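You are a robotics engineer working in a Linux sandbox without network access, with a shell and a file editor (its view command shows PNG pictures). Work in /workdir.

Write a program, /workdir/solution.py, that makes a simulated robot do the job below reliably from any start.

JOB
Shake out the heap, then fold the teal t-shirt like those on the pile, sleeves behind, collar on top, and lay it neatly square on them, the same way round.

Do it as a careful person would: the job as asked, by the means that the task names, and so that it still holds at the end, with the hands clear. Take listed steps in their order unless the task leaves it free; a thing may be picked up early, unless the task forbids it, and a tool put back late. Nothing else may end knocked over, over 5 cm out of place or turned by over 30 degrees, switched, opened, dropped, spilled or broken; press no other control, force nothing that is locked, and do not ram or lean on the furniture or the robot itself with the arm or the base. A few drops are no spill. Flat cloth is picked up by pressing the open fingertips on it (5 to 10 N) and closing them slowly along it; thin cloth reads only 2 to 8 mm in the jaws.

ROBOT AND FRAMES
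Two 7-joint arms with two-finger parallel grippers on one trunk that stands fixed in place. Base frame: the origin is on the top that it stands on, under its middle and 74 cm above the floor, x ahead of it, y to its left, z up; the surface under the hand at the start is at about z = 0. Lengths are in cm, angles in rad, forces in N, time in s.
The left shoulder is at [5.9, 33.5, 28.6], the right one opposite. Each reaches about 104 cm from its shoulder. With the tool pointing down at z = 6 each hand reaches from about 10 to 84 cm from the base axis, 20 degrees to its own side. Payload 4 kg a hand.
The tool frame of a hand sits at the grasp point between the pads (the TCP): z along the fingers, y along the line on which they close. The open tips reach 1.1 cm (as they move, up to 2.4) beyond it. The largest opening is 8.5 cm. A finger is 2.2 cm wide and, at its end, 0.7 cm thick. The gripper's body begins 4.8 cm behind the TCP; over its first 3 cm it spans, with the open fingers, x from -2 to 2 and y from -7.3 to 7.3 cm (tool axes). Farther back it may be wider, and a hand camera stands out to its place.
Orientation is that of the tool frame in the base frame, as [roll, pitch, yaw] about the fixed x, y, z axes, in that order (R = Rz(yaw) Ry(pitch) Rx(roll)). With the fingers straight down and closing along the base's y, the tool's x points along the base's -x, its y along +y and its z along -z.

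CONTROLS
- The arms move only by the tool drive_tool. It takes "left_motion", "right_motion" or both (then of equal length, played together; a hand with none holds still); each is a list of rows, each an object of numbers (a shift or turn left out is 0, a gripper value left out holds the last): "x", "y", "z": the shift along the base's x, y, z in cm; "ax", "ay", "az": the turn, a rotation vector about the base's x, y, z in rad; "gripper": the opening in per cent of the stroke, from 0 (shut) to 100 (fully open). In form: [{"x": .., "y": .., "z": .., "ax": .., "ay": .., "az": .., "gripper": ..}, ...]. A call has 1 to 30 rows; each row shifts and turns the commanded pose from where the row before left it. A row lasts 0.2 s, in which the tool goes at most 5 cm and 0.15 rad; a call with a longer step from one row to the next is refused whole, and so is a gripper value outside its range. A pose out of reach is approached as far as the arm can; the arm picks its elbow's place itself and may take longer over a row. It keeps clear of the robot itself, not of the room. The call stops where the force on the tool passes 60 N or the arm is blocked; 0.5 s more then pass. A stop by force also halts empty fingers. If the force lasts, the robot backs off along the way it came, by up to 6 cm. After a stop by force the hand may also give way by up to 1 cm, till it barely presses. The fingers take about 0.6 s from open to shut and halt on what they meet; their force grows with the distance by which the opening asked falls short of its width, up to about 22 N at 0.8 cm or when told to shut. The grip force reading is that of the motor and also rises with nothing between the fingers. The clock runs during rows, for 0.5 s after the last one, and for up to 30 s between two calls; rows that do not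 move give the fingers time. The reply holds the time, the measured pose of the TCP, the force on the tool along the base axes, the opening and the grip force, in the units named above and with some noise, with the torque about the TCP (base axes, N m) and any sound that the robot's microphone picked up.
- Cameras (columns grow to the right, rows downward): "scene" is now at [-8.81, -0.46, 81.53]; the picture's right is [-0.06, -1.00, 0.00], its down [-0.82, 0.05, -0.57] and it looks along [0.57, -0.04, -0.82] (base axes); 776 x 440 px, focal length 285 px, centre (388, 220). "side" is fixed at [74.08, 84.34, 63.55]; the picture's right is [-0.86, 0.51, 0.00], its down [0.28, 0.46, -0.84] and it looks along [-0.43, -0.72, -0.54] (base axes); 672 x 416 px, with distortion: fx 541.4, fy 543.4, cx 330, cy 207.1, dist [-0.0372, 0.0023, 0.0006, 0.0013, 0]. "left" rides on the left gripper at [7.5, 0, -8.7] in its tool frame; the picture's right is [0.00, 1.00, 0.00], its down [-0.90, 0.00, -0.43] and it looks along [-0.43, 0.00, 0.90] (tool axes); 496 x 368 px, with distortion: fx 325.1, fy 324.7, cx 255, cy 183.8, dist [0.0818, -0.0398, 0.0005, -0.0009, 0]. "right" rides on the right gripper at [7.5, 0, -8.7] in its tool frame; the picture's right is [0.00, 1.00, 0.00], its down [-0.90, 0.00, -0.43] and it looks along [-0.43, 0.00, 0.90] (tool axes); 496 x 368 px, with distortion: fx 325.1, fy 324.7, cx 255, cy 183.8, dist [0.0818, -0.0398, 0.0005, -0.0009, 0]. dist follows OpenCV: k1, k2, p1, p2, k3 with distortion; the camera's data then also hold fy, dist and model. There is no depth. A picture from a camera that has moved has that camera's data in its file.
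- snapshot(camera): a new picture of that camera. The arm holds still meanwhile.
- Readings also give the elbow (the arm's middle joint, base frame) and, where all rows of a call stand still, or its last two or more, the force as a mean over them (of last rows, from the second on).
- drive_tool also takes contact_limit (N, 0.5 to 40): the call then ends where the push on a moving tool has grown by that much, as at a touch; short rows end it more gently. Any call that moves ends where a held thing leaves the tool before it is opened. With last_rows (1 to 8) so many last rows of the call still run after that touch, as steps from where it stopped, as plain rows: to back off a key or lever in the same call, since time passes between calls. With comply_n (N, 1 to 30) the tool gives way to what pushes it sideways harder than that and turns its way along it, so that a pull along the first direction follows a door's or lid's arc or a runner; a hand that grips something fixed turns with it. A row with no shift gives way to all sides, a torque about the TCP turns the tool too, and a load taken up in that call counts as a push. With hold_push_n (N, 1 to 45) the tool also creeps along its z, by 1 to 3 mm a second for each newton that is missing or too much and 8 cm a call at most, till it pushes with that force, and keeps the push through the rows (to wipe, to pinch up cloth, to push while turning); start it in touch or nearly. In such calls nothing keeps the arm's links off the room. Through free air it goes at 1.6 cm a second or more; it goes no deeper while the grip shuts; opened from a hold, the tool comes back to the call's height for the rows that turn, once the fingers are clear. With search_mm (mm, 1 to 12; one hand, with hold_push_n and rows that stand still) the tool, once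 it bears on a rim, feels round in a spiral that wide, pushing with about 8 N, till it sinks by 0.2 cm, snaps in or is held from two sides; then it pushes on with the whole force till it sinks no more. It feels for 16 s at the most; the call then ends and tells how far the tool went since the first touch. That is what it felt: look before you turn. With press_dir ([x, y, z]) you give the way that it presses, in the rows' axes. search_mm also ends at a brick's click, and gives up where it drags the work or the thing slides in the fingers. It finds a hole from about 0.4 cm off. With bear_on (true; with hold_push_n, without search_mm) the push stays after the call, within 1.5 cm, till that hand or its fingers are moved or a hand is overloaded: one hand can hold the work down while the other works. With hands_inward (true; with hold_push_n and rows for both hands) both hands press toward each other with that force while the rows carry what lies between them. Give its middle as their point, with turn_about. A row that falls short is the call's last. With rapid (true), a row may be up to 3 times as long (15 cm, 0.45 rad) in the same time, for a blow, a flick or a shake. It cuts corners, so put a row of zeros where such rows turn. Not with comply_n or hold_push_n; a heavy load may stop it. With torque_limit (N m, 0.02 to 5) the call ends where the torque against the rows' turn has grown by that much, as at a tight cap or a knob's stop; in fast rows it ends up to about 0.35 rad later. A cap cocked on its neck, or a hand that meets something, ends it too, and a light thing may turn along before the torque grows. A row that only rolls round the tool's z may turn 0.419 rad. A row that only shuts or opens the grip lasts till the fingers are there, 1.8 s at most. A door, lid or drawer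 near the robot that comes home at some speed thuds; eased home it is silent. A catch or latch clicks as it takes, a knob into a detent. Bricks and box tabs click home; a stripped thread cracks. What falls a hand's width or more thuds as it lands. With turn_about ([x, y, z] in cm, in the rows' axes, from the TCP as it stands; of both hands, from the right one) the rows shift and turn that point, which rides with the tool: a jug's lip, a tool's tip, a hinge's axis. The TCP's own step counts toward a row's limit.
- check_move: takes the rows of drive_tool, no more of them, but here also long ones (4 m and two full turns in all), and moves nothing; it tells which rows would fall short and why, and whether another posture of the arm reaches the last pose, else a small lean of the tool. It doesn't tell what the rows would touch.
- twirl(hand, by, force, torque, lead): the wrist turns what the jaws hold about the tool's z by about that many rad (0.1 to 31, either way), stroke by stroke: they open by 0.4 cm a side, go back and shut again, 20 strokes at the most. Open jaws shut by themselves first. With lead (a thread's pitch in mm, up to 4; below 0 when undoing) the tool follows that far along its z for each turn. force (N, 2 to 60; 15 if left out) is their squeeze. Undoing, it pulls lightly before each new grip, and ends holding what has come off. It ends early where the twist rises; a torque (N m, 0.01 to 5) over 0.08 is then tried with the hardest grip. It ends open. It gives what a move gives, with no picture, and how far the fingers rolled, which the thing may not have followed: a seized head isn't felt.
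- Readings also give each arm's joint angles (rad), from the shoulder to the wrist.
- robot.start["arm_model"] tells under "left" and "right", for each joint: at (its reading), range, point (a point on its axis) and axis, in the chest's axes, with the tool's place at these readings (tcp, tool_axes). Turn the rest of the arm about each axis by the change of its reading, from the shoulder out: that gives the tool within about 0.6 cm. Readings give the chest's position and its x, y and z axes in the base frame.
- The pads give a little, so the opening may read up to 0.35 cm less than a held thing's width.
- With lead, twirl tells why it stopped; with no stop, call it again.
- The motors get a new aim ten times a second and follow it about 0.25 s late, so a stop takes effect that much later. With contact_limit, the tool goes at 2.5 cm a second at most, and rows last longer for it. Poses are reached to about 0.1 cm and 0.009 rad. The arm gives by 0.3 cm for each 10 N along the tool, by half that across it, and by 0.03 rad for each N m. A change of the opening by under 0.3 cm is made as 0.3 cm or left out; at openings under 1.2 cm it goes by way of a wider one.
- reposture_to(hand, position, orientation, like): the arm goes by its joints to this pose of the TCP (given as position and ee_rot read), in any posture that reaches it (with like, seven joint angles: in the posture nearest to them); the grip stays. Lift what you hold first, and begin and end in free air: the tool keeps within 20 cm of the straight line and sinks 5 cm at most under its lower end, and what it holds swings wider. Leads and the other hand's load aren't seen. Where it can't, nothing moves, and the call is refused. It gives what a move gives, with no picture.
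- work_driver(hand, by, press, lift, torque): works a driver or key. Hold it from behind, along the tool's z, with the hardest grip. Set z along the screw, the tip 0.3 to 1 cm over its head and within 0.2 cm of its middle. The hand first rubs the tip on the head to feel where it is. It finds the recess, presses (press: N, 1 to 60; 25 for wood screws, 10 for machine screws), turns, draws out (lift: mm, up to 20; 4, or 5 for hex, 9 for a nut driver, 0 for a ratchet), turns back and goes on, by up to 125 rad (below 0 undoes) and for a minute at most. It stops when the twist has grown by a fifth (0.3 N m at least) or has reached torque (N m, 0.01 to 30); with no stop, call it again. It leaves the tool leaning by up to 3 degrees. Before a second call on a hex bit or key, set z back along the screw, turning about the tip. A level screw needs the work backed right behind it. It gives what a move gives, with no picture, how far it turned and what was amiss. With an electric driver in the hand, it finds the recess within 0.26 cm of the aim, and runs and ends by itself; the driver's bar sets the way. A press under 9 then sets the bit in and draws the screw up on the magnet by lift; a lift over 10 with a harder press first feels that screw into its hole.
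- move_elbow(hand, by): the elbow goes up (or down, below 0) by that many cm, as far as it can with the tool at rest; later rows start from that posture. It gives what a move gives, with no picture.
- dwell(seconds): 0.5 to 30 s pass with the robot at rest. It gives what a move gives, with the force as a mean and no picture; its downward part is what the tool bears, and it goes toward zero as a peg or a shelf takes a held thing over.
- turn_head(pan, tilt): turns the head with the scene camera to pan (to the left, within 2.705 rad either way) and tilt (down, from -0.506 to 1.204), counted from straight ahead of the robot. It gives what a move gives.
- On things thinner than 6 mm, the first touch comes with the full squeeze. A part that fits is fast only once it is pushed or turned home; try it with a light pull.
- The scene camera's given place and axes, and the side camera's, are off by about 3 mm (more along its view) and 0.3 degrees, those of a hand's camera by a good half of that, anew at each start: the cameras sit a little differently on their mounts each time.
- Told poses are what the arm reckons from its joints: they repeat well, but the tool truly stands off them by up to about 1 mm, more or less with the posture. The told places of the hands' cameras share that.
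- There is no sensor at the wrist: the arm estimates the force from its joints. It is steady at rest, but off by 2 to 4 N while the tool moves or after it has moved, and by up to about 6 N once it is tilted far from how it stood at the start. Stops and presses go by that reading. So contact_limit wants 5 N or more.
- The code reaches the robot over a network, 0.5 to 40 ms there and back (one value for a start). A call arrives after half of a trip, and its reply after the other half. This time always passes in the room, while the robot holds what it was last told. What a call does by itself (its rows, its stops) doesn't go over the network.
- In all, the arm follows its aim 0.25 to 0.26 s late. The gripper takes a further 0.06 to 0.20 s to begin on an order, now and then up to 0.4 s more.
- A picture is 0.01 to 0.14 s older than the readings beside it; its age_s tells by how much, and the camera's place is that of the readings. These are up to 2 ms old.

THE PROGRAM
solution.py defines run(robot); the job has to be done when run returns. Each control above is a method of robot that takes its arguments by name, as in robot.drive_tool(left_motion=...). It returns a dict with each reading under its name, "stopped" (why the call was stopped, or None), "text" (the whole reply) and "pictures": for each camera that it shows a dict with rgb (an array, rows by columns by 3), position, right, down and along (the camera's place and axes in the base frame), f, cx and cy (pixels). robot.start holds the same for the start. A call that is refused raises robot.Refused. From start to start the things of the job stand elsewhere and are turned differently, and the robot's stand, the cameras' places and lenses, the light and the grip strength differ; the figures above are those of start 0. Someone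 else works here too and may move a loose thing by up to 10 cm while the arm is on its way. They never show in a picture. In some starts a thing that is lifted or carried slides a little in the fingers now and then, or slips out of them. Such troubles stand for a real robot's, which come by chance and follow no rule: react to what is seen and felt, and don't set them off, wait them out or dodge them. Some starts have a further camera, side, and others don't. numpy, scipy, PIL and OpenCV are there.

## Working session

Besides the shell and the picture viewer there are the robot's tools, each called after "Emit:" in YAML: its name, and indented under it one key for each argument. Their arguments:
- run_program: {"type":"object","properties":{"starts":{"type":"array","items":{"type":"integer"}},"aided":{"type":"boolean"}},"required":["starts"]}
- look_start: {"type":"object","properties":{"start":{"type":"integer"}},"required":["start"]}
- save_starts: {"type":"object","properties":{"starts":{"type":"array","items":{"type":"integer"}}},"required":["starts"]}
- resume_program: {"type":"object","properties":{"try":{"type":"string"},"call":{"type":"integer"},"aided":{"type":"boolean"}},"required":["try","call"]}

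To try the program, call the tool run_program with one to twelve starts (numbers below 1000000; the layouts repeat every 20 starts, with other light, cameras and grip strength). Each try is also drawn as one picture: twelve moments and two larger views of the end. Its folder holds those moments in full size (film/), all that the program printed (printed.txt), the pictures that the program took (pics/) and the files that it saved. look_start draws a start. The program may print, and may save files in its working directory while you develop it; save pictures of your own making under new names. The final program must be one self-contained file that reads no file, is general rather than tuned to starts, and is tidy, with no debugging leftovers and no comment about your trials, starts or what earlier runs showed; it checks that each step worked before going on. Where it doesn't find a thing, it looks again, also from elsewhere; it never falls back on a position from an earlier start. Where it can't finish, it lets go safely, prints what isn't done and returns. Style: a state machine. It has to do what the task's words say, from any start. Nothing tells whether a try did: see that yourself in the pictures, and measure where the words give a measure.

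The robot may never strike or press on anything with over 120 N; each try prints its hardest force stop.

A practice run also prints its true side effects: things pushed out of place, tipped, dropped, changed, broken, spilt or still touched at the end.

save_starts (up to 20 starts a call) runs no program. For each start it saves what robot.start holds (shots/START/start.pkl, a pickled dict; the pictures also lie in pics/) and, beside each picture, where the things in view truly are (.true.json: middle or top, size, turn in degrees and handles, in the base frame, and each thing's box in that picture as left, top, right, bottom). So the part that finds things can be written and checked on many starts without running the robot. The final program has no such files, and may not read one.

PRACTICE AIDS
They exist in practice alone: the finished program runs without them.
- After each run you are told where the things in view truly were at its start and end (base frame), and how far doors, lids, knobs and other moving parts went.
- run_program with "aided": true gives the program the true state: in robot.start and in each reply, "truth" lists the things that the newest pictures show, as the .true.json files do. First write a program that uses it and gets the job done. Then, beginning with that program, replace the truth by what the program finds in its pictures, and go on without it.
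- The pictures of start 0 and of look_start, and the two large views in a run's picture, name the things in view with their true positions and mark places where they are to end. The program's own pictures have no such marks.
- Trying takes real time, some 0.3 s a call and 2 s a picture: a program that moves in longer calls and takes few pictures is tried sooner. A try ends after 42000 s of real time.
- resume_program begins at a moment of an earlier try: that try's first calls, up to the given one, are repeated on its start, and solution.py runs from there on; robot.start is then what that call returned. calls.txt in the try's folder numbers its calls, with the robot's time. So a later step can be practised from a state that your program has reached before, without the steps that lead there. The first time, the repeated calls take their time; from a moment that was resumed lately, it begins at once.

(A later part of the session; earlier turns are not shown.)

```bash
cd /workdir && wc -l src/*.py dev.py && cat src/a_geo.py
```

```text
  196 src/a_geo.py
  176 src/b_see.py
  233 src/c_shirt.py
  270 src/d_arms.py
  259 src/e_plan.py
  420 src/f_job.py
  108 dev.py
 1662 total
"""Shake out a crumpled t-shirt, fold it like those on the pile and lay it on them."""
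import itertools
import re

import cv2
import numpy as np
from scipy.optimize import minimize
from scipy.spatial.transform import Rotation

HANDS = ("left", "right")

# ---------------------------------------------------------------- geometry


def unit(v):
    v = np.asarray(v, float)
    return v / np.maximum(np.linalg.norm(v, axis=-1, keepdims=True), 1e-9)


def heading_of(v):
    v = np.asarray(v, float)
    return np.arctan2(v[..., 1], v[..., 0])


def direction(angle):
    return np.stack([np.cos(angle), np.sin(angle)], -1)


def left_of(v):
    v = np.asarray(v, float)
    return np.stack([-v[..., 1], v[..., 0]], -1)


def wrap(angle):
    return (angle + np.pi) % (2 * np.pi) - np.pi


def turned(points, angle):
    points = np.asarray(points, float)
    return points * np.cos(angle) + left_of(points) * np.sin(angle)


def at_height(xy, z):
    xy = np.asarray(xy, float)
    return np.concatenate([xy, np.broadcast_to(z, xy.shape[:-1])[..., None]], -1)


def length(v):
    return np.linalg.norm(v, axis=-1)


# ---------------------------------------------------------------- arm model
# A hand's pose is [x, y, z, heading, lean_x, lean_y]: the place of the shut fingertips, with the
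# tool pointing down and its camera towards the heading, then turned by the level rotation lean.

SHOULDER = {"left": np.array([6.0, 33.0, 28.6]), "right": np.array([6.0, -33.0, 28.6])}
UPPER_ARM, FOREARM, WRIST_TO_TIP, TCP_TO_TIP = 42.1, 31.4, 33.8, 2.4
CAMERA_ON_HAND, CAMERA_TILT = np.array([7.5, 0.0, -11.1]), 0.445
MAST = np.array([[0.0, 0, 3, 6.5], [2.0, 0, 9, 5.5]]
                + [[-3 - z / 12, 0, z, 4.5] for z in range(14, 71, 7)])


def poses(xy, z, heading=0.0, lean=(0.0, 0.0)):
    xy, lean = np.asarray(xy, float), np.asarray(lean, float)
    columns = np.broadcast_arrays(xy[..., 0], xy[..., 1], z, heading, lean[..., 0], lean[..., 1])
    return np.stack(columns, -1).astype(float)


def shifted(pose, xy=(0.0, 0.0), z=0.0):
    return pose + poses(xy, z)


def lean_towards(xy, angle):
    """The lean that swings the fingers by angle towards the level direction xy."""
    return -left_of(unit(xy)) * np.asarray(angle)[..., None]


def pointing(lean):
    """Where the fingers point at a lean."""
    angle = length(lean)
    return at_height(left_of(unit(lean)) * np.sin(angle)[..., None], -np.cos(angle))


def tool_axes(pose):
    """Rotation matrices of the tool for poses (..., 6)."""
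    flat = pose.reshape(-1, 6)
    c, s = np.cos(flat[:, 3]), np.sin(flat[:, 3])
    zero = np.zeros_like(c)
    down = np.stack([c, s, zero, s, -c, zero, zero, zero, zero - 1], -1).reshape(-1, 3, 3)
    lean = Rotation.from_rotvec(at_height(flat[:, 4:], 0.0)).as_matrix()
    return (lean @ down).reshape(pose.shape[:-1] + (3, 3))


def azimuth(hand, pose):
    return heading_of(pose[..., :2] - SHOULDER[hand][:2])


def elbow_for(hand, wrist):
    """The elbow's highest place for a place of the wrist."""
    shoulder = SHOULDER[hand]
    line = unit(wrist - shoulder)
    span = np.clip(length(wrist - shoulder), 12, UPPER_ARM + FOREARM - 0.1)[..., None]
    along = (span ** 2 + UPPER_ARM ** 2 - FOREARM ** 2) / (2 * span)
    upward = unit(np.array([0, 0, 1.0]) - line * line[..., 2:])
    return shoulder + line * along + upward * np.sqrt(np.maximum(UPPER_ARM ** 2 - along ** 2, 0))


def reaching(hand, pose):
    """Poses in the air lean outward as far as their height and distance demand."""
    extra = np.linspace(0, 1.4, 21)
    leans = pose[..., None, 4:] + lean_towards(direction(azimuth(hand, pose))[..., None, :], extra)
    fingers = pointing(leans)
    wrist = pose[..., None, :3] - WRIST_TO_TIP * fingers
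    straight = np.sum(unit(wrist - elbow_for(hand, wrist)) * fingers, -1)
    excess = np.maximum(length(wrist - SHOULDER[hand]) - 70.0, 30 * (np.cos(1.86) - straight))
    choice = np.minimum(np.maximum(excess, 0).argmin(-1), np.select([pose[..., 2] > 5, pose[..., 2] > 0.7], [20, 4], 0))
    lean = np.take_along_axis(leans, choice[..., None, None], -2)[..., 0, :]
    return np.concatenate([pose[..., :4], lean], -1)


def in_reach(hand, pose):
    """The pose, moved towards or from the shoulder where the arm would be stretched or folded up."""
    wrist = pose[..., :3] - WRIST_TO_TIP * pointing(pose[..., 4:]) - SHOULDER[hand]
    near, far = (np.sqrt(np.maximum(span ** 2 - wrist[..., 2] ** 2, 0)) for span in (25.5, 72.0))
    out = length(wrist[..., :2])
    return pose + poses(unit(wrist[..., :2]) * (np.clip(out, near, far) - out)[..., None], 0.0)


def finer(path):
    """A path (..., n, 6) with the middles of its stretches added."""
    return np.concatenate([path[..., :1, :], np.stack([(path[..., :-1, :] + path[..., 1:, :]) / 2, path[..., 1:, :]],
                                                      -2).reshape(path.shape[:-2] + (-1, 6))], -2)


def arm_spheres(hand, pose, elbow=None):
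    """Spheres (..., n, 4) that cover an arm."""
    shoulder, tip, axes = SHOULDER[hand], pose[..., :3], tool_axes(pose)
    wrist = tip - WRIST_TO_TIP * axes[..., 2]
    elbow = elbow_for(hand, wrist) if elbow is None else elbow
    parts = [(np.broadcast_to(shoulder * [1, 1, f], tip.shape), 5.2) for f in (0.1, 0.4, 0.7, 1.0)]
    parts += [(shoulder + (elbow - shoulder) * f, 5.2) for f in (0.17, 0.34, 0.5, 0.67, 0.84, 1.0)]
    parts += [(elbow + (wrist - elbow) * f, 4.8) for f in (0.2, 0.4, 0.6, 0.8, 1.0)]
    for x, z, radius in ((0, -27.5, 4.6), (0, -21.5, 4.4), (0, -15.5, 4.2), (0, -9.5, 4.0),
                         (0, -3.5, 2.2), (7.5, -12, 2.8), (5.0, -18.5, 3.6)):
        parts.append((tip + axes[..., 0] * x + axes[..., 2] * z, radius))
    return np.stack([at_height(centre, radius) for centre, radius in parts], -2)


def gap_between(a, b):
    a3, b3 = a[..., :3], b[..., :3]
    square = (np.sum(a3 ** 2, -1)[..., :, None] + np.sum(b3 ** 2, -1)[..., None, :]
              - 2 * a3 @ np.swapaxes(b3, -1, -2))
    return (np.sqrt(np.maximum(square, 0)) - a[..., :, None, 3] - b[..., None, :, 3]).min((-1, -2))


def ease(paths):
    """Least margin, in cm, to the limits of reach, joints and robot along paths {hand: (..., n, 6)}."""
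    margins, bodies = [], []
    for hand, path in paths.items():
        axes = tool_axes(path)
        wrist = path[..., :3] - WRIST_TO_TIP * axes[..., 2]
        elbow = elbow_for(hand, wrist)
        span = length(wrist - SHOULDER[hand])
        fore = np.einsum("...i,...ij->...j", unit(wrist - elbow), axes)
        bend, roll = np.arccos(np.clip(fore[..., 2], -1, 1)), heading_of(fore)
        body = arm_spheres(hand, path, elbow)
        bodies.append(body)
        out = np.minimum(length(wrist[..., :2] - SHOULDER[hand][:2]), length(path[..., :2] - SHOULDER[hand][:2]))
        margins += [span - 24.6, 2 * (72.5 - span), 25 * (2.0 - bend), out - 17.0,
                    15 * (2.95 - np.abs(np.unwrap(roll, axis=-1))),
                    gap_between(body[..., 4:, :], MAST), gap_between(body[..., 15:, :], body[..., :4, :]) - 1]
    if len(bodies) == 2:
        margins.append(gap_between(*bodies) - 2)
    return np.min(np.broadcast_arrays(*margins), axis=(0, -1))


def each_way(tracks, first):
    """The margins and the paths by hand of the ways to run two tracks (..., 2, n, 6), the first with the hand first.

    A track's heading runs along the cloth, so each camera may face either way."""
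    hands = (first, HANDS[first == "left"])
    base = [reaching(hand, tracks[..., i, :, :]) for i, hand in enumerate(hands)]
    for flips in itertools.product((0.0, np.pi), repeat=2):
        paths = {hand: path + poses((0, 0), 0, flip) for hand, path, flip in zip(hands, base, flips)}
        margin = ease(paths)
        for hand, path in paths.items():
            margin = margin - 0.1 * np.abs(wrap(path[..., 3] - azimuth(hand, path))).max(-1)
        yield margin, paths


def best_margin(tracks, firsts=HANDS):
    return np.max([margin for first in firsts for margin, _ in each_way(tracks, first)], axis=0)


def both_hands(tracks, first):
    return max(each_way(tracks, first), key=lambda way: way[0])
```

```bash
cd /workdir && cat src/f_job.py
```

```text
# ---------------------------------------------------------------- the job

HEAD = dict(pan=0.0, tilt=1.0)
MOST_STEPS, MOST_SECONDS = 70, 900.0
FULL_STRETCH = 47.0          # a shirt drawn out this far lies between two opposite corners
HEAP_AREA = 450.0            # a shirt this small is heaped so high that only its near rim is seen in its true place
DOWN, UNKNOWN, UP = 1, 0, -1         # how the shirt's front lies
SHOW = np.array([44.0, 0.0])         # where the head camera sees the hanging shirt


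class GiveUp(Exception):
    """The job cannot be finished."""


class Pile:
    """The folded shirts on their board, as measured from above."""

    def __init__(self, middle, collar, size, top, emblem):
        self.middle, self.collar, self.size, self.top, self.emblem = middle, collar, size, top, emblem
        self.frame = Frame(middle + (size[0] / 2 - MIDDLE[1]) * direction(collar), collar + np.pi)

    def footprint(self, margin):
        corners = np.array([[1, 1], [1, -1], [-1, -1], [-1, 1]]) * (self.size / 2 + margin)
        return self.middle + turned(corners, self.collar)

    def body(self):
        return np.r_[at_height(self.footprint(1.0), 0.0), at_height(self.footprint(0.8), self.top)]


def emblem_near(view, place, radius):
    """The middle of the whole yellow emblem nearest to a place, or None."""
    found = []
    for part in blobs(morph(view.yellow, cv2.MORPH_CLOSE, 0.25), 18):
        ring = morph(part, cv2.MORPH_DILATE, 1.5) & ~morph(part, cv2.MORPH_DILATE, 0.75)
        middle = PLACES[part].mean(0)
        if view.teal[ring].mean() > 0.6 and view.seen[ring].all() and length(middle - place) < radius:
            found.append(middle)
    return min(found, key=lambda middle: length(middle - place), default=None)


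def cloth_in(view, least_area=60):
    cloth = morph(view.teal, cv2.MORPH_OPEN, 0.25)
    cloth |= view.yellow & morph(cloth, cv2.MORPH_CLOSE, 2.5)
    return blobs(morph(cloth, cv2.MORPH_CLOSE, 0.5), least_area)


class Job:
    """A state machine: each state is a method that returns the next one."""

    def __init__(self, robot):
        self.robot, self.arms, self.matcher = robot, Arms(robot), Matcher()
        self.table = self.pile = self.planner = None
        self.shirt = self.view = self.frame = self.plan = None
        self.grips = []              # where the shirt was last let go
        self.face = UNKNOWN
        self.history = []

    def run(self):
        state = self.survey
        while state is not None:
            late = len(self.history) >= MOST_STEPS or self.arms.reading["clock"] > MOST_SECONDS
            if late and state != self.let_go:
                raise GiveUp("too many attempts")
            self.history.append(state.__name__)
            try:
                state = state()
            except (Setback, self.robot.Refused) as setback:
                print(f"{self.history[-1]}: {setback}")
                state = self.let_go

    # ---- looking

    def survey(self):
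        """Finds the table and the pile, and plans the use of the table."""
        self.robot.turn_head(**HEAD)
        self.arms.park()
        view = View([self.arms.picture("scene")], 0.0)
        self.table = find_table(view)
        if self.table is None:
            raise Setback("the table is not in view")
        wood = is_wood(view.colour) & view.seen & self.table & morph(view.teal, cv2.MORPH_DILATE, 4.0)
        parts = [part for part in cloth_in(view) if (part & self.table).any()]
        if not parts:
            raise Setback("no shirt is in view")
        part = max(parts, key=lambda part: area(wood & ~part & morph(part, cv2.MORPH_DILATE, 4.0)))
        self.pile = self.measure_pile(0.95 * PLACES[part].mean(0))
        self.planner = Planner(self.table, self.pile)
        return self.inspect

    def measure_pile(self, place):
        """Measures the pile from two places above it."""
        hand, picture = self.arms.overhead(place + 16.0 * direction(np.arange(8) * np.pi / 4), heights=[50])
        here, other = self.arms.pose[hand], HANDS[hand == "left"]
        beside = [shifted(here, 15.0 * direction(here[3] + turn)) for turn in (-1.6, 1.6)]
        self.arms.move(leg({hand: max(beside, key=lambda p: ease({hand: p[None], other: PARKED[other][None]}))}, FAST))
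        pictures, sights = [self.arms.picture(hand), picture], []
        for picture in pictures:
            emblem = emblem_near(View([picture], 0.0), place, 25.0)
            if emblem is None:
                raise Setback("the pile is not where it seemed to be")
            sights.append((emblem, (picture["position"][:2] - emblem) / picture["position"][2]))
        apart, closing = sights[0][0] - sights[1][0], sights[1][1] - sights[0][1]
        top = float(apart @ closing / (closing @ closing))
        emblem = sights[1][0] + top * sights[1][1]
        view = View(pictures[1:], top - 0.6)
        part = next((part for part in cloth_in(view, 300) if sample(part, emblem)), None)
        if part is None or not 1.0 < top < 15.0:
            raise Setback("the pile cannot be measured")
        middle, angle, size = rectangle(filled(hull(outline(part))))
        quarter = max(range(4), key=lambda k: direction(angle + k * np.pi / 2) @ (middle - emblem))
        return Pile(middle, angle + quarter * np.pi / 2, size[::-1] if quarter % 2 else size, top, emblem)

    def watch_pile(self):
        """Parks the hands, and measures the pile anew where its emblem has moved."""
        self.arms.park()
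        for camera in (HANDS[int(self.pile.middle[1] < 0)], "scene"):
            emblem = emblem_near(View([self.arms.picture(camera)], self.pile.top), self.pile.emblem, 12.0)
            if emblem is not None:
                break
        if emblem is not None and length(emblem - self.pile.emblem) > 1.5:
            pile = self.measure_pile(self.pile.middle + emblem - self.pile.emblem)
            if np.abs(pile.size - self.pile.size).max() < 2.0:
                self.pile, self.planner = pile, Planner(self.table, pile)
            self.arms.park()

    def see_shirt(self, pictures, height):
        self.view = View([without(picture, self.pile.body()) for picture in pictures], height)
        near = morph(self.table, cv2.MORPH_DILATE, 2.0)
        parts = [part for part in cloth_in(self.view) if area(part & near) > 0.5 * area(part)]
        self.shirt = parts[0] if parts else None
        return self.shirt is not None

    def look_down(self, part, level, heights=()):
        """The shirt's shape, seen from straight above a part of the pattern."""
        if not self.see_shirt([self.arms.overhead(self.frame.to_table(part))[1]], level):
            raise Setback("the shirt is not where it was left")
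        shape = Shape(self.shirt, self.frame, heights)
        self.frame = shape.frame
        return shape

    def inspect(self):
        """Looks at the shirt on the table and chooses how to open it further."""
        self.watch_pile()
        if not self.see_shirt([self.arms.picture("scene")], 0.6):
            raise Setback("the shirt is not in view")
        if "shake" in self.history and area(self.shirt) > 0.45 * cv2.contourArea(PATTERN.astype(np.float32)):
            flat = self.matcher.fit(self.shirt, self.view.seen, True)[0]
            folded = self.matcher.fit(self.shirt, self.view.seen, False)[0]
            printed = area(self.view.yellow & morph(self.shirt, cv2.MORPH_ERODE, 2.0)) > 10
            if flat.overlap > 0.84:
                self.face = UP if printed else DOWN if self.face == UNKNOWN else self.face
                shape = Shape(self.shirt, flat.frame, TORSO)
                if self.face == DOWN and self.lies_flat(shape):
                    self.frame = shape.frame
                    return self.fold_first_side
            fit = flat if flat.overlap > 0.86 else folded
            ways = [(BY_SIDE, self.spread), (BY_HEM, self.smooth)]
            if self.face != UP and not printed and self.history[-4::2] != ["smooth"] * 2:
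                ways.reverse()
            for hold, state in ways if self.history[-6::2] != ["spread"] * 3 else ways[1:]:
                self.plan = self.plan_hang(fit, hold)
                if self.plan:
                    return state
        if self.history[-2] == "shake" and longest_way(self.shirt)[1] > FULL_STRETCH:
            return self.stretch
        return self.shake

    def corner(self, fit, point, radius):
        """A corner of the hem or of a cuff as the outline shows it, or None."""
        outward = on_side(unit([1.0, 0.1] if point[1] else [1.0, -1.0]), np.sign(point[0]))
        return corner_near(outline(self.shirt), *fit.locate(point, outward), radius)

    def lies_flat(self, shape):
        """Whether the shirt's body lies smooth, at its full size and where the hands can fold it."""
        hem, shoulders = shape.ends([-13, -7, 0, 7, 13])[0], shape.ends([-9, -7, 7, 9])[1]
        lengths, panel = shoulders - np.median(hem), filled(shape.frame.to_table(PANEL)) & self.shirt
        return (shape.widths().min() > 31.5 and np.ptp(hem) < 2.8 and lengths.mean() > 44.0 and lengths.min() > 42.5
                and creased(self.view, panel) < 0.03 and min(self.planner.folding_margins(shape.frame)) > -3.0)

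    def plan_hang(self, fit, hold):
        """The best paths by which to hang the shirt up and the hand at the hold's first corner, or None."""
        options = []
        for side in (1, -1) if fit.overlap > 0.82 else ():
            grips, doubt, line = [], 0.0, hold.axes(side)[1]
            for point, inset in zip(on_side(hold.corners, side), on_side(hold.insets, side)):
                corner = self.corner(fit, point, 6.5)
                if corner is not None and (fit.cover(point) < -2.5 or abs(fit.beyond_fold(point)) < 3.5):
                    place, (along, inset) = fit.locate(point, [line, inset])
                    grips.append(poses(corner + inset, 0.0, heading_of(along)))
                    doubt += length(place - corner)
            if len(grips) < 2:
                continue
            for margin, paths, first in self.ways_to_hang(grips, hold.span - 5.0, hold.depth + 7.0):
                lays = [self.planner.flat_lay(hold, at(paths, -1), first, face)[0]
                        for face in ([side * self.face] if self.face else [1, -1])]
                options.append((min(margin, 1.0) + np.mean(lays) - 0.3 * doubt, paths, first))
        return max(options, key=lambda option: option[0])[1:] if options else None

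    def ways_to_hang(self, grips, span, height):
        """Paths from two pinches to the shirt hanging across in front of the robot, for either hand first."""
        grips = np.array(grips)
        line = grips[1, :2] - grips[0, :2]
        span = min(span, length(line) + 4.0)
        for first in HANDS:
            goal = np.pi / 2 * (-1 if first == "left" else 1)
            turn = wrap(goal - heading_of(line))
            hanging = poses(SHOW + np.outer([-0.5, 0.5], span * direction(goal)), height,
                            grips[:, 3] + wrap(heading_of(line) - grips[:, 3]) + turn)
            tracks = carried(grips, hanging, [0.0, 0.0, 0.5, 1.0])
            tracks[..., 2] = [0.0, 6.0, 0.6 * height, height]
            for margin, paths in each_way(tracks, first):
                margin = min(margin, 10 * (2.0 - abs(turn)))
                if margin > -2.0:
                    yield margin, self.arms.unwound(paths), first

    # ---- opening the shirt

    def shake(self):
        """Takes the shirt by one end, shakes it and draws it out over the table."""
        way, _ = longest_way(self.shirt)
        ways = [way, -way, *direction(np.arange(12) * np.pi / 6)]
        middle, options = PLACES[self.shirt].mean(0), []
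        for tip, outward in (tip_of(self.shirt, way) for way in ways):
            worth = min(length(tip - grip) for grip in self.grips or [middle])
            if area(self.shirt) < HEAP_AREA:
                worth -= 0.3 * length(tip)
            for (hand, other), flip in itertools.product((HANDS, HANDS[::-1]), (0.0, np.pi)):
                grip = poses(tip - 1.8 * outward, 0.0, heading_of(outward) + flip)
                grip[3] = azimuth(hand, grip) + wrap(grip[3] - azimuth(hand, grip))
                margin = min(ease({hand: grip[None], other: PARKED[other][None]}),
                             sample(self.planner.room, grip[:2]) + 2.0)
                options.append((worth + 5 * min(margin - 1.0, 0.0) + 0.05 * margin, hand, grip))
        _, hand, grip = max(options, key=lambda option: option[0])
        self.grips, self.face = [grip[:2]], UNKNOWN
        self.arms.pinch({hand: grip}, 55, hover=1.6)
        self.draw_out(hand)
        return self.inspect

    def draw_out(self, hand):
        """Shakes the shirt that one hand holds and draws it out over the table."""
        path, here = self.planner.lane(hand), self.arms.pose[hand]
        high = {hand: reaching(hand, poses(0.5 * (path[0, :2] + path[2, :2]), 66.0, path[1, 3]))}
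        self.arms.move(leg({hand: in_reach(hand, shifted(here, z=max(18.0 - here[2], 0.0)))}, FAST),
                       leg(high, FAST), *shaking(high, 2, 10.0), leg({hand: path[0]}, FAST))
        self.arms.check_hold([hand])
        self.arms.follow({hand: path}, [7.0] * 4, 70)
        self.grips = [path[-3, :2]]

    def hang(self, paths, slack, opening, hover, relax=1.5, strokes=1):
        """Pinches the shirt with both hands, lifts it, pulls it just taut and shakes it."""
        def apart(by):
            line = unit(self.arms.pose["left"][:2] - self.arms.pose["right"][:2])
            return {hand: shifted(self.arms.pose[hand], sign * by / 2 * line) for hand, sign in zip(HANDS, (1, -1))}

        self.arms.pinch(at(paths, 0), opening, hover)
        self.arms.move(leg(at(paths, 1)), leg(at(paths, 2), FAST), leg(at(paths, 3), FAST))
        self.arms.check_hold(HANDS)
        self.arms.move(leg(apart(slack), 0.5), contact_limit=6.0)
        self.arms.check_hold(HANDS)
        eased = apart(-relax)
        self.arms.move(leg(eased), *shaking(eased, strokes, 7.0), leg(rows=1))
        self.arms.check_hold(HANDS)

    def lay(self, paths):
        """Carries the hanging shirt to the start of the paths and lays it along them."""
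        way = carried(*(np.array([pair[hand] for hand in HANDS]) for pair in (self.arms.pose, at(paths, 0))), [0.5, 1])
        self.arms.move(*[leg(dict(zip(HANDS, way[:, i]))) for i in (0, 1)], leg(rows=1))
        self.arms.follow(paths, [BRISK, BRISK, BRISK, STEADY], 45)
        self.grips = [path[-3, :2] for path in paths.values()]

    def stretch(self):
        """Lifts the drawn-out shirt by both ends and lays it down, which leaves it folded just once."""
        way, _ = longest_way(self.shirt)
        grips = []
        for sign in (-1, 1):
            tip, outward = tip_of(self.shirt, sign * way)
            grips.append(poses(tip - 2.2 * outward, 0.0, heading_of(sign * outward)))
        chord = length(grips[1][:2] - grips[0][:2])
        options = [(min(margin, 1.0) + self.planner.sheet_lay(at(paths, -1))[0], paths)
                   for margin, paths, _ in self.ways_to_hang(grips, chord - 2.0, 44.0)]
        if not options:
            return self.shake
        self.hang(max(options, key=lambda option: option[0])[1], max(60.0 - chord, 6.0), 50, 1.2)
        self.lay(self.planner.sheet_lay(self.arms.pose)[1])
        return self.inspect

    def hang_and_lay(self, hold):
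        """Hangs the shirt up open, looks for its print and lays it flat, face down if the arms can."""
        paths, first = self.plan
        self.face = UNKNOWN
        self.hang(paths, 10.0, 44, 0.8, *((TUNE["relax"], 0) if hold is BY_HEM else (TUNE["side_relax"], TUNE["shake"])))
        start, end = self.arms.pose[first], self.arms.pose[HANDS[first == "left"]]
        line = unit(end[:2] - start[:2])
        along, depth = np.meshgrid(np.arange(4, length(end[:2] - start[:2]), CELL), np.arange(8, 40, CELL))
        colour, seen = resample(self.arms.picture("scene"), at_height(start[:2] + along[..., None] * line, start[2] - depth))
        near_side = left_of(line) * np.sign(-left_of(line) @ start[:2])
        shows_print = area(is_yellow(colour) & seen & morph(is_teal(colour), cv2.MORPH_CLOSE, 3.0)) > 4.0
        side = hold.side_for(line, near_side if shows_print else -near_side)
        down, up = (self.planner.flat_lay(hold, self.arms.pose, first, s) for s in (side, -side))
        face = DOWN if down[0] > min(up[0] - 2.0, -4.5) else UP
        self.lay(down[1] if face == DOWN else up[1])
        self.face = face
        return self.inspect

    def spread(self):
        """Opens the shirt by the hem and the cuff of one side, which lets either face be laid down."""
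        return self.hang_and_lay(BY_SIDE)

    def smooth(self):
        """Hangs the shirt by its hem and lays it down smooth."""
        return self.hang_and_lay(BY_HEM)

    # ---- folding

    def fold(self, tracks_for, lean, opening):
        """Runs the easiest version of a fold and lets go."""
        options = [both_hands(self.frame.tracks(tracks_for(angle)), first)
                   for angle in (lean, lean / 2, 0.0) for first in HANDS]
        paths = self.arms.unwound(max(options, key=lambda option: min(option[0], 0.5))[1])
        self.arms.pinch(at(paths, 0), opening)
        self.arms.follow(paths, [BRISK] * 5 + [STEADY], 38)

    def fold_side(self, shape, side, creases):
        """Folds a side over along a line that is so far from the middle at the hem and at the sleeve."""
        corner = corner_near(self.frame.to_pattern(outline(self.shirt)), on_side(HEM, side), unit([side, -1.0]), 6.0)
        if corner is None:
            raise Setback("a corner of the hem is not flat")
        starts = [corner + [-side * TUNE["side_inset"], 1.5], shape.sleeve(side)]
        self.fold(lambda lean: side_fold_tracks(side, lean, starts, creases), TUNE["side_lean"], TUNE["side_opening"])

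    def fold_first_side(self):
        """Folds one side with its sleeve onto the back."""
        shape = self.look_down(dotted(PATTERN), 0.4, TORSO)
        self.fold_side(shape, 1, [self.pile.size[1] / 2] * 2)
        return self.fold_second_side

    def fold_second_side(self):
        """Folds the other side, so that the shirt gets the width of those on the pile."""
        shape = self.look_down(dotted(np.minimum(PATTERN, [12, 99])), 0.5)
        heights, half = np.arange(4.0, 40.0, 2.0), self.pile.size[1] / 2
        first = np.polyval(np.polyfit(heights, shape.reach(0, 1, heights), 1), [1.5, 35.0])
        if np.abs(first - half).max() > 4.0:
            raise Setback("the first side is not folded straight")
        self.fold_side(shape, -1, half - np.clip(first - half, -1.5, 1.5))
        return self.fold_half

    def fold_half(self):
        """Folds the shirt in half."""
        sign = way_sign()
        shape = self.look_down(dotted(np.clip(PATTERN, [-12, -9], [12, 99])), 0.6, np.arange(4.0, 40.0, 2.0))
        widths = shape.widths()
        if np.abs(widths - self.pile.size[1]).max() > 5.0:
            raise Setback("the sides are not folded straight")
        spacing = (widths[-3:] if sign > 0 else widths[:3]).mean() / 2 - 1.8
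        top = shape.ends([-7, -6, 6, 7])[1].mean()
        crease = top - self.pile.size[0] - (2.8 if sign > 0 else 0.7)
        edges = shape.ends([spacing, -spacing])[int(sign > 0)]
        self.fold(lambda _: half_fold_tracks(sign, edges, crease, spacing), 0.0, TUNE["half_opening"])
        return self.stack

    def stack(self):
        """Takes the folded shirt by its fold and draws it up onto the pile."""
        sign = way_sign()
        self.watch_pile()
        low = -4.0 if sign > 0 else 19.0
        shape = self.look_down(dotted(np.array([[-13, low], [13, low], [13, low + 28], [-13, low + 28]])), 1.0,
                               low + np.arange(8.0, 22.0, 2.0))
        ends = shape.ends([GRIP_SPACING, -GRIP_SPACING])
        size = np.diff(np.percentile(shape.points[:, 1], [0.5, 99.5]))[0]
        end = (size + self.pile.size[0]) / 2 - gathered(TUNE["pack_opening"], TUNE["pack_inset"])
        lifting, options = self.frame.tracks(lifting_tracks(sign, ends[int(sign > 0)])), []
        for leans in LEANS:
            towing = self.pile.frame.tracks(towing_tracks(sign, self.pile.top, end, leans))
            towing[..., 3] = lifting[0, 0, 3] + wrap(towing[0, 0, 3] - lifting[0, 0, 3])
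            between = carried(lifting[:, -1], towing[:, 0], [0.5])
            between[..., 2] = np.maximum(lifting[:, -1:, 2], towing[:, :1, 2])
            margin, paths = both_hands(np.concatenate([lifting, between, towing], 1), self.planner.first)
            options.append((min(margin, 1.0) - 0.5 * sum(leans), paths))
        paths = self.arms.unwound(max(options, key=lambda option: option[0])[1])
        count = len(paths["left"])
        self.arms.pinch(at(paths, 0), TUNE["pack_opening"], 1.3)
        if sign < 0:
            self.arms.move(*[leg(at(paths, i), STEADY) for i in range(1, 4)])
        self.arms.move(*[leg(at(paths, i), STEADY) for i in range(1 if sign > 0 else 4, count - 6)])
        self.arms.check_hold(HANDS)
        self.arms.follow(paths, [STEADY] * 4, 40)
        return self.check_stack

    def check_stack(self):
        self.arms.overhead(self.pile.footprint(4.0))
        self.arms.park()
        self.arms.picture("scene")
        return None

    # ---- after a setback

    def let_go(self):
        """Puts down whatever is still held and clears the hands."""
        self.arms.settle(HANDS)
        lifted = [hand for hand in HANDS if self.arms.holds(hand) and self.arms.pose[hand][2] > 8.0]
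        try:
            if lifted and self.history[-2] != "let_go":
                other = HANDS[lifted[0] == "left"]
                self.arms.release([other])
                self.arms.travel({other: PARKED[other]})
                self.face = UNKNOWN
                self.draw_out(lifted[0])
        finally:
            self.arms.release(HANDS)
        return self.inspect if self.planner else self.survey


def run(robot):
    job = Job(robot)
    try:
        job.run()
    except GiveUp as reason:
        print(f"The shirt is not folded and on the pile: {reason}.")
```

```bash
cd /workdir && cat src/d_arms.py
```

```text
# ---------------------------------------------------------------- moving

STEADY, BRISK, FAST, JERK = 3.2, 4.8, 9.0, 14.5      # cm a row
TRAVEL_HEIGHT = 16.0
PRESS = 7.0
LEAST_HOLD = 0.08                                    # the jaws' opening that tells of cloth in them
PARKED = {"left": poses((42, 44), 28, 0.0), "right": poses((42, -44), 28, 0.0)}
PARKED_JOINTS = [-0.3, 0.35, 0.0, 1.7, 0.0, 1.1, 0.3]


class Setback(Exception):
    """A step has not worked; the job goes on from what is seen then."""


def leg(goals=None, speed=BRISK, rows=1, grip=None):
    """A straight stretch to the poses {hand: pose}; grip is an opening for the hands of the move."""
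    return goals or {}, speed, rows, grip


def at(paths, index):
    return {hand: path[index] for hand, path in paths.items()}


def moved(goals, xy=(0.0, 0.0), z=0.0):
    return {hand: shifted(pose, xy, z) for hand, pose in goals.items()}


def shaking(goals, strokes, depth):
    return [leg(rows=1)] + [leg(moved(goals, z=-depth), JERK), leg(goals, JERK)] * strokes


class Arms:
    """Both arms, with the poses that they were last told."""

    def __init__(self, robot):
        self.robot, self.reading, self.pose = robot, robot.start, {}
        for hand in HANDS:
            roll = self.reading[hand + "_joint angles"][6] * (-1 if hand == "left" else 1)
            place = np.array(self.reading[hand + "_position"])
            self.pose[hand] = poses(place[:2], place[2], azimuth(hand, place) + roll)
            self.pose[hand] = self.measured(hand)

    def measured(self, hand):
        axes = Rotation.from_euler("xyz", self.reading[hand + "_ee_rot"]).as_matrix()
        tip = np.array(self.reading[hand + "_position"]) + TCP_TO_TIP * axes[:, 2]
        lean = lean_towards(axes[:2, 2], np.arctan2(length(axes[:2, 2]), -axes[2, 2]))
        upright = Rotation.from_rotvec(at_height(-lean, 0.0)).apply(axes[:, 0])
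        told = self.pose[hand][3]
        return poses(tip[:2], tip[2], told + wrap(heading_of(upright) - told), lean)

    def opening(self, hand):
        return self.reading[hand + "_grip_width"]

    def drive(self, rows, **options):
        self.reading = self.robot.drive_tool(**{h + "_motion": r for h, r in rows.items()}, **options)
        return self.reading["stopped"]

    def steps(self, start, goal, count):
        """The shifts and turns of count equal steps."""
        way = np.linspace(start, goal, count + 1)
        axes = tool_axes(way)
        turns = Rotation.from_matrix(axes[1:] @ np.swapaxes(axes[:-1], 1, 2)).as_rotvec()
        return np.diff(way[:, :3] - TCP_TO_TIP * axes[..., 2], axis=0), turns

    def rows_for(self, legs, hands):
        """The rows of each hand for legs, the leg that each row belongs to, and the poses at the end."""
        rows, owners, here = {hand: [] for hand in hands}, [], dict(self.pose)
        for number, (goals, speed, count, grip) in enumerate(legs):
            there = {hand: np.array(goals.get(hand, here[hand])) for hand in hands}
            for pose in there.values():
                pose[2] = max(pose[2], 0.0)
            most_turn = 0.145 if speed <= BRISK else 0.3
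            while True:
                steps = {hand: self.steps(here[hand], there[hand], count) for hand in hands}
                excess = max(max(length(shifts).max() / speed, length(turns).max() / most_turn)
                             for shifts, turns in steps.values())
                if excess <= 1:
                    break
                count = max(count + 1, int(count * excess))
            for hand, (shifts, turns) in steps.items():
                for step in np.round(np.c_[shifts, turns], 5):
                    row = dict(zip(("x", "y", "z", "ax", "ay", "az"), map(float, step)))
                    rows[hand].append(row if grip is None else dict(row, gripper=grip))
            owners += [number] * count
            here.update(there)
        return rows, owners, here

    def move(self, *legs, **options):
        """Runs legs, skipping a goal on the way that is out of reach.

        Raises Setback where the arms miss the last goal or are stopped, save by a contact limit."""
        hands = [hand for hand in HANDS if any(hand in goals for goals, *_ in legs)]
        rows, owners, end = self.rows_for(legs, hands)
        rapid = {"rapid": True} if any(speed > BRISK for _, speed, *_ in legs) else {}
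        for first in range(0, len(owners), 30):
            stopped = self.drive({hand: r[first:first + 30] for hand, r in rows.items()}, **options, **rapid)
            short = re.search(r"out of reach[^\n]*?row (\d+)", self.reading["text"])
            if stopped or short:
                break
        self.pose = end
        miss = max(length((self.measured(hand) - end[hand])[:3]) for hand in hands)
        if stopped or short or miss > 2.5:
            self.settle(hands)
        if stopped and "contact_limit" not in options:
            raise Setback(stopped)
        if not stopped and short:
            rest = legs[owners[first + int(short[1]) - 1] + 1:]
            if any(goals for goals, *_ in rest):
                return self.move(*rest, **options)
        if not stopped and miss > 2.5:
            raise Setback("an arm fell short of its goal")
        return stopped

    def settle(self, hands):
        """Takes the measured poses as the told ones."""
        for hand in hands:
            self.pose[hand] = self.measured(hand)

    def unwound(self, paths):
        """The paths with whole turns taken off their headings, so that the last joints can follow."""
        result = {}
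        for hand, path in paths.items():
            roll = np.unwrap(path[:, 3] - np.unwrap(azimuth(hand, path)))
            turns = np.round((roll.max() + roll.min()) / (4 * np.pi))
            result[hand] = path - poses((0, 0), 0, 2 * np.pi * turns)
        return result

    def route(self, goals, grip=None):
        """Legs that take empty hands over everything on the table to their goals."""
        start = dict(self.pose, **self.lifted({hand: self.pose[hand] for hand in goals}))
        end = dict(start, **self.lifted(goals))
        routes = [[start, end]]
        for hand, other in (HANDS, HANDS[::-1]):
            routes.append([start, {hand: end[hand], other: start[other]}, end])
            routes.append([start, {hand: end[hand], other: PARKED[other]}, end])
        routes.append([start, PARKED, end])

        def margin(route):
            return ease({hand: np.concatenate([np.linspace(a[hand], b[hand], 8)
                                               for a, b in zip(route, route[1:])]) for hand in HANDS})

        best = max(routes, key=lambda route: min(margin(route), 1.0) - 0.01 * len(route))
        return [leg(stop, FAST, grip=grip if i else None) for i, stop in enumerate(best)]

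    def travel(self, goals, grip=None):
        self.move(*self.route(goals, grip=grip))

    def twisted(self, hand):
        return abs(self.reading[hand + "_joint angles"][2]) > 0.9

    def park(self):
        """Takes both hands out of the head camera's view, and gives twisted arms their plain posture."""
        try:
            self.travel(PARKED, grip=100)
        except Setback as setback:
            print(f"On the way to the side: {setback}")
        for hand in HANDS:
            if self.twisted(hand) or length((self.measured(hand) - PARKED[hand])[:4]) > 2.5:
                self.reading = self.robot.reposture_to(
                    hand=hand, position=shifted(PARKED[hand], z=TCP_TO_TIP)[:3].tolist(), like=PARKED_JOINTS,
                    orientation=Rotation.from_matrix(tool_axes(PARKED[hand])).as_euler("xyz").tolist())
                self.pose[hand] = PARKED[hand]
                self.settle([hand])

    def approach(self, goals, opening, hover):
        """Brings the open fingertips to hover over the goals."""
        above = moved(goals, z=hover)
        everyone = dict(PARKED, **{hand: in_reach(hand, pose) for hand, pose in moved(above, z=4.0).items()})
        self.move(*self.route(everyone, grip=opening), leg(everyone, FAST), leg(above, 2.1))

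    def pinch(self, hands, opening, hover):
        """Presses the hovering fingertips on the cloth and closes them slowly.

        The closing rows sway by a trifle, as a row at rest would wait for the fingers."""
        rows = [{"z": 0.0}] * int(TUNE["settle"] + 3.5 * hover)
        rows += [{"x": 0.08 * (-1) ** i, "gripper": float(max(opening * (1 - i / TUNE["closing"]), 0))}
                 for i in range(1, TUNE["closing"] + 3)]
        stopped = self.drive({hand: rows for hand in hands}, hold_push_n=PRESS, press_dir=[0, 0, -1])
        self.settle(hands)
        for hand in hands:
            self.pose[hand][2] -= 0.25
        if stopped:
            raise Setback(stopped)
        if not all(map(self.holds, hands)):
            self.drive({hand: [{"gripper": 0.0}] for hand in hands})
        self.check_hold(hands)

    def follow(self, paths, speeds, opening):
        """Takes held cloth along the last stretches of paths, lets go of it and draws the fingers off."""
        self.move(*[leg(at(paths, i - len(speeds) - 2), speed) for i, speed in enumerate(speeds)])
        self.check_hold(paths)
        off, up = ({hand: in_reach(hand, path[i]) for hand, path in paths.items()} for i in (-2, -1))
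        self.move(leg(at(paths, -3), grip=opening), leg(off, 1.5), leg(up), leg(self.lifted(up), grip=100))
        self.shed(paths)

    @staticmethod
    def lifted(goals, height=TRAVEL_HEIGHT):
        return {hand: in_reach(hand, shifted(pose, z=height - pose[2])) if pose[2] < height else pose
                for hand, pose in goals.items()}

    def snagged(self, hand):
        """Whether cloth covers an open fingertip."""
        picture = self.robot.snapshot(camera=hand)["pictures"][hand]
        pose = self.measured(hand)
        spots = np.array(list(itertools.product([0.5, 0.9], [-4.4, 4.4], [-3.6, -3.0, -2.4])))
        column, row, _ = project(picture, pose[:3] + spots @ tool_axes(pose).T)
        colour = cv2.blur(picture["rgb"], (3, 3))[row.astype(int), column.astype(int)].astype(float)
        return np.count_nonzero(is_teal(colour) & (colour[:, 1] > 40)) >= 3

    def shed(self, hands):
        """Shakes off cloth that has caught on the open fingers."""
        for height in (26.0, 36.0, 46.0):
            caught = {hand: self.pose[hand] for hand in hands if self.snagged(hand)}
            if not caught:
                return
            print("Cloth has caught on a finger.")
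            high = {hand: reaching(hand, pose) for hand, pose in self.lifted(caught, height).items()}
            self.move(leg(high), *shaking(high, 2, 10.0))

    def release(self, hands):
        """Opens the hands where they are and lifts them off the cloth."""
        shut = [hand for hand in hands if self.opening(hand) < 3.0]
        if shut:
            self.drive({hand: [{"gripper": 50}] for hand in shut})
            self.settle(shut)
            self.move(leg(self.lifted({hand: self.pose[hand] for hand in shut}, 8.0)),
                      leg(self.lifted({hand: self.pose[hand] for hand in shut}), rows=2, grip=100))
            self.shed(shut)

    def holds(self, hand):
        return LEAST_HOLD < self.opening(hand) < 2.5

    def check_hold(self, hands):
        for hand in hands:
            if not self.holds(hand):
                raise Setback(f"the {hand} hand holds no cloth")

    def picture(self, camera):
        picture = dict(self.robot.snapshot(camera=camera)["pictures"][camera])
        spheres = [MAST[:6]]
        for hand in HANDS:
            body = arm_spheres(hand, self.measured(hand), np.array(self.reading[hand + "_elbow"]))
            spheres.append(body[:10] if hand == camera else body)
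        picture["free"] = unblocked(picture, np.concatenate(spheres), camera in HANDS)
        return picture

    def overhead(self, points, backs=(-0.05, 0.05, 0.15, 0.25), heights=(40, 46, 52, 58, 64, 70), hands=HANDS):
        """A picture straight down on the points, taken from a little behind them, with the hand that can best."""
        middle, best = (points.min(0) + points.max(0)) / 2, None
        roll, back, height = (a.ravel() for a in np.meshgrid(np.linspace(-2.2, 2.2, 17), backs, heights))
        for hand in hands:
            other = HANDS[hand == "left"]
            heading = heading_of(middle - SHOULDER[hand][:2]) + roll
            ways = direction(heading)
            camera = middle - (back * height)[:, None] * ways
            options = poses(camera, height, heading, lean_towards(ways, CAMERA_TILT))
            options[:, :3] -= tool_axes(options) @ CAMERA_ON_HAND
            sights = (points - camera[:, None]) / height[:, None, None]
            up, aside = np.sum(sights * ways[:, None], -1), np.abs(np.sum(sights * left_of(ways)[:, None], -1))
            framed = np.min([0.68 - aside, 0.5 - np.abs(up), np.maximum(up + 0.1, 0.28 - aside)], axis=(0, 2))
            wrist = options[:, :2] - WRIST_TO_TIP * pointing(options[:, 4:])[:, :2]
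            margin = np.min([ease({hand: options[:, None], other: PARKED[other][None, None]}) - 1.0,
                             0.5 * (length(wrist - SHOULDER[hand][:2]) - 16), 0.5 * framed * height], axis=0)
            margin = np.minimum(margin, 1.5) - 0.2 * np.abs(roll) - 0.03 * height
            if best is None or margin.max() > best[0]:
                best = margin.max(), hand, options[margin.argmax()]
        self.travel(dict(PARKED, **{best[1]: best[2]}), grip=100)
        return best[1], self.picture(best[1])
```

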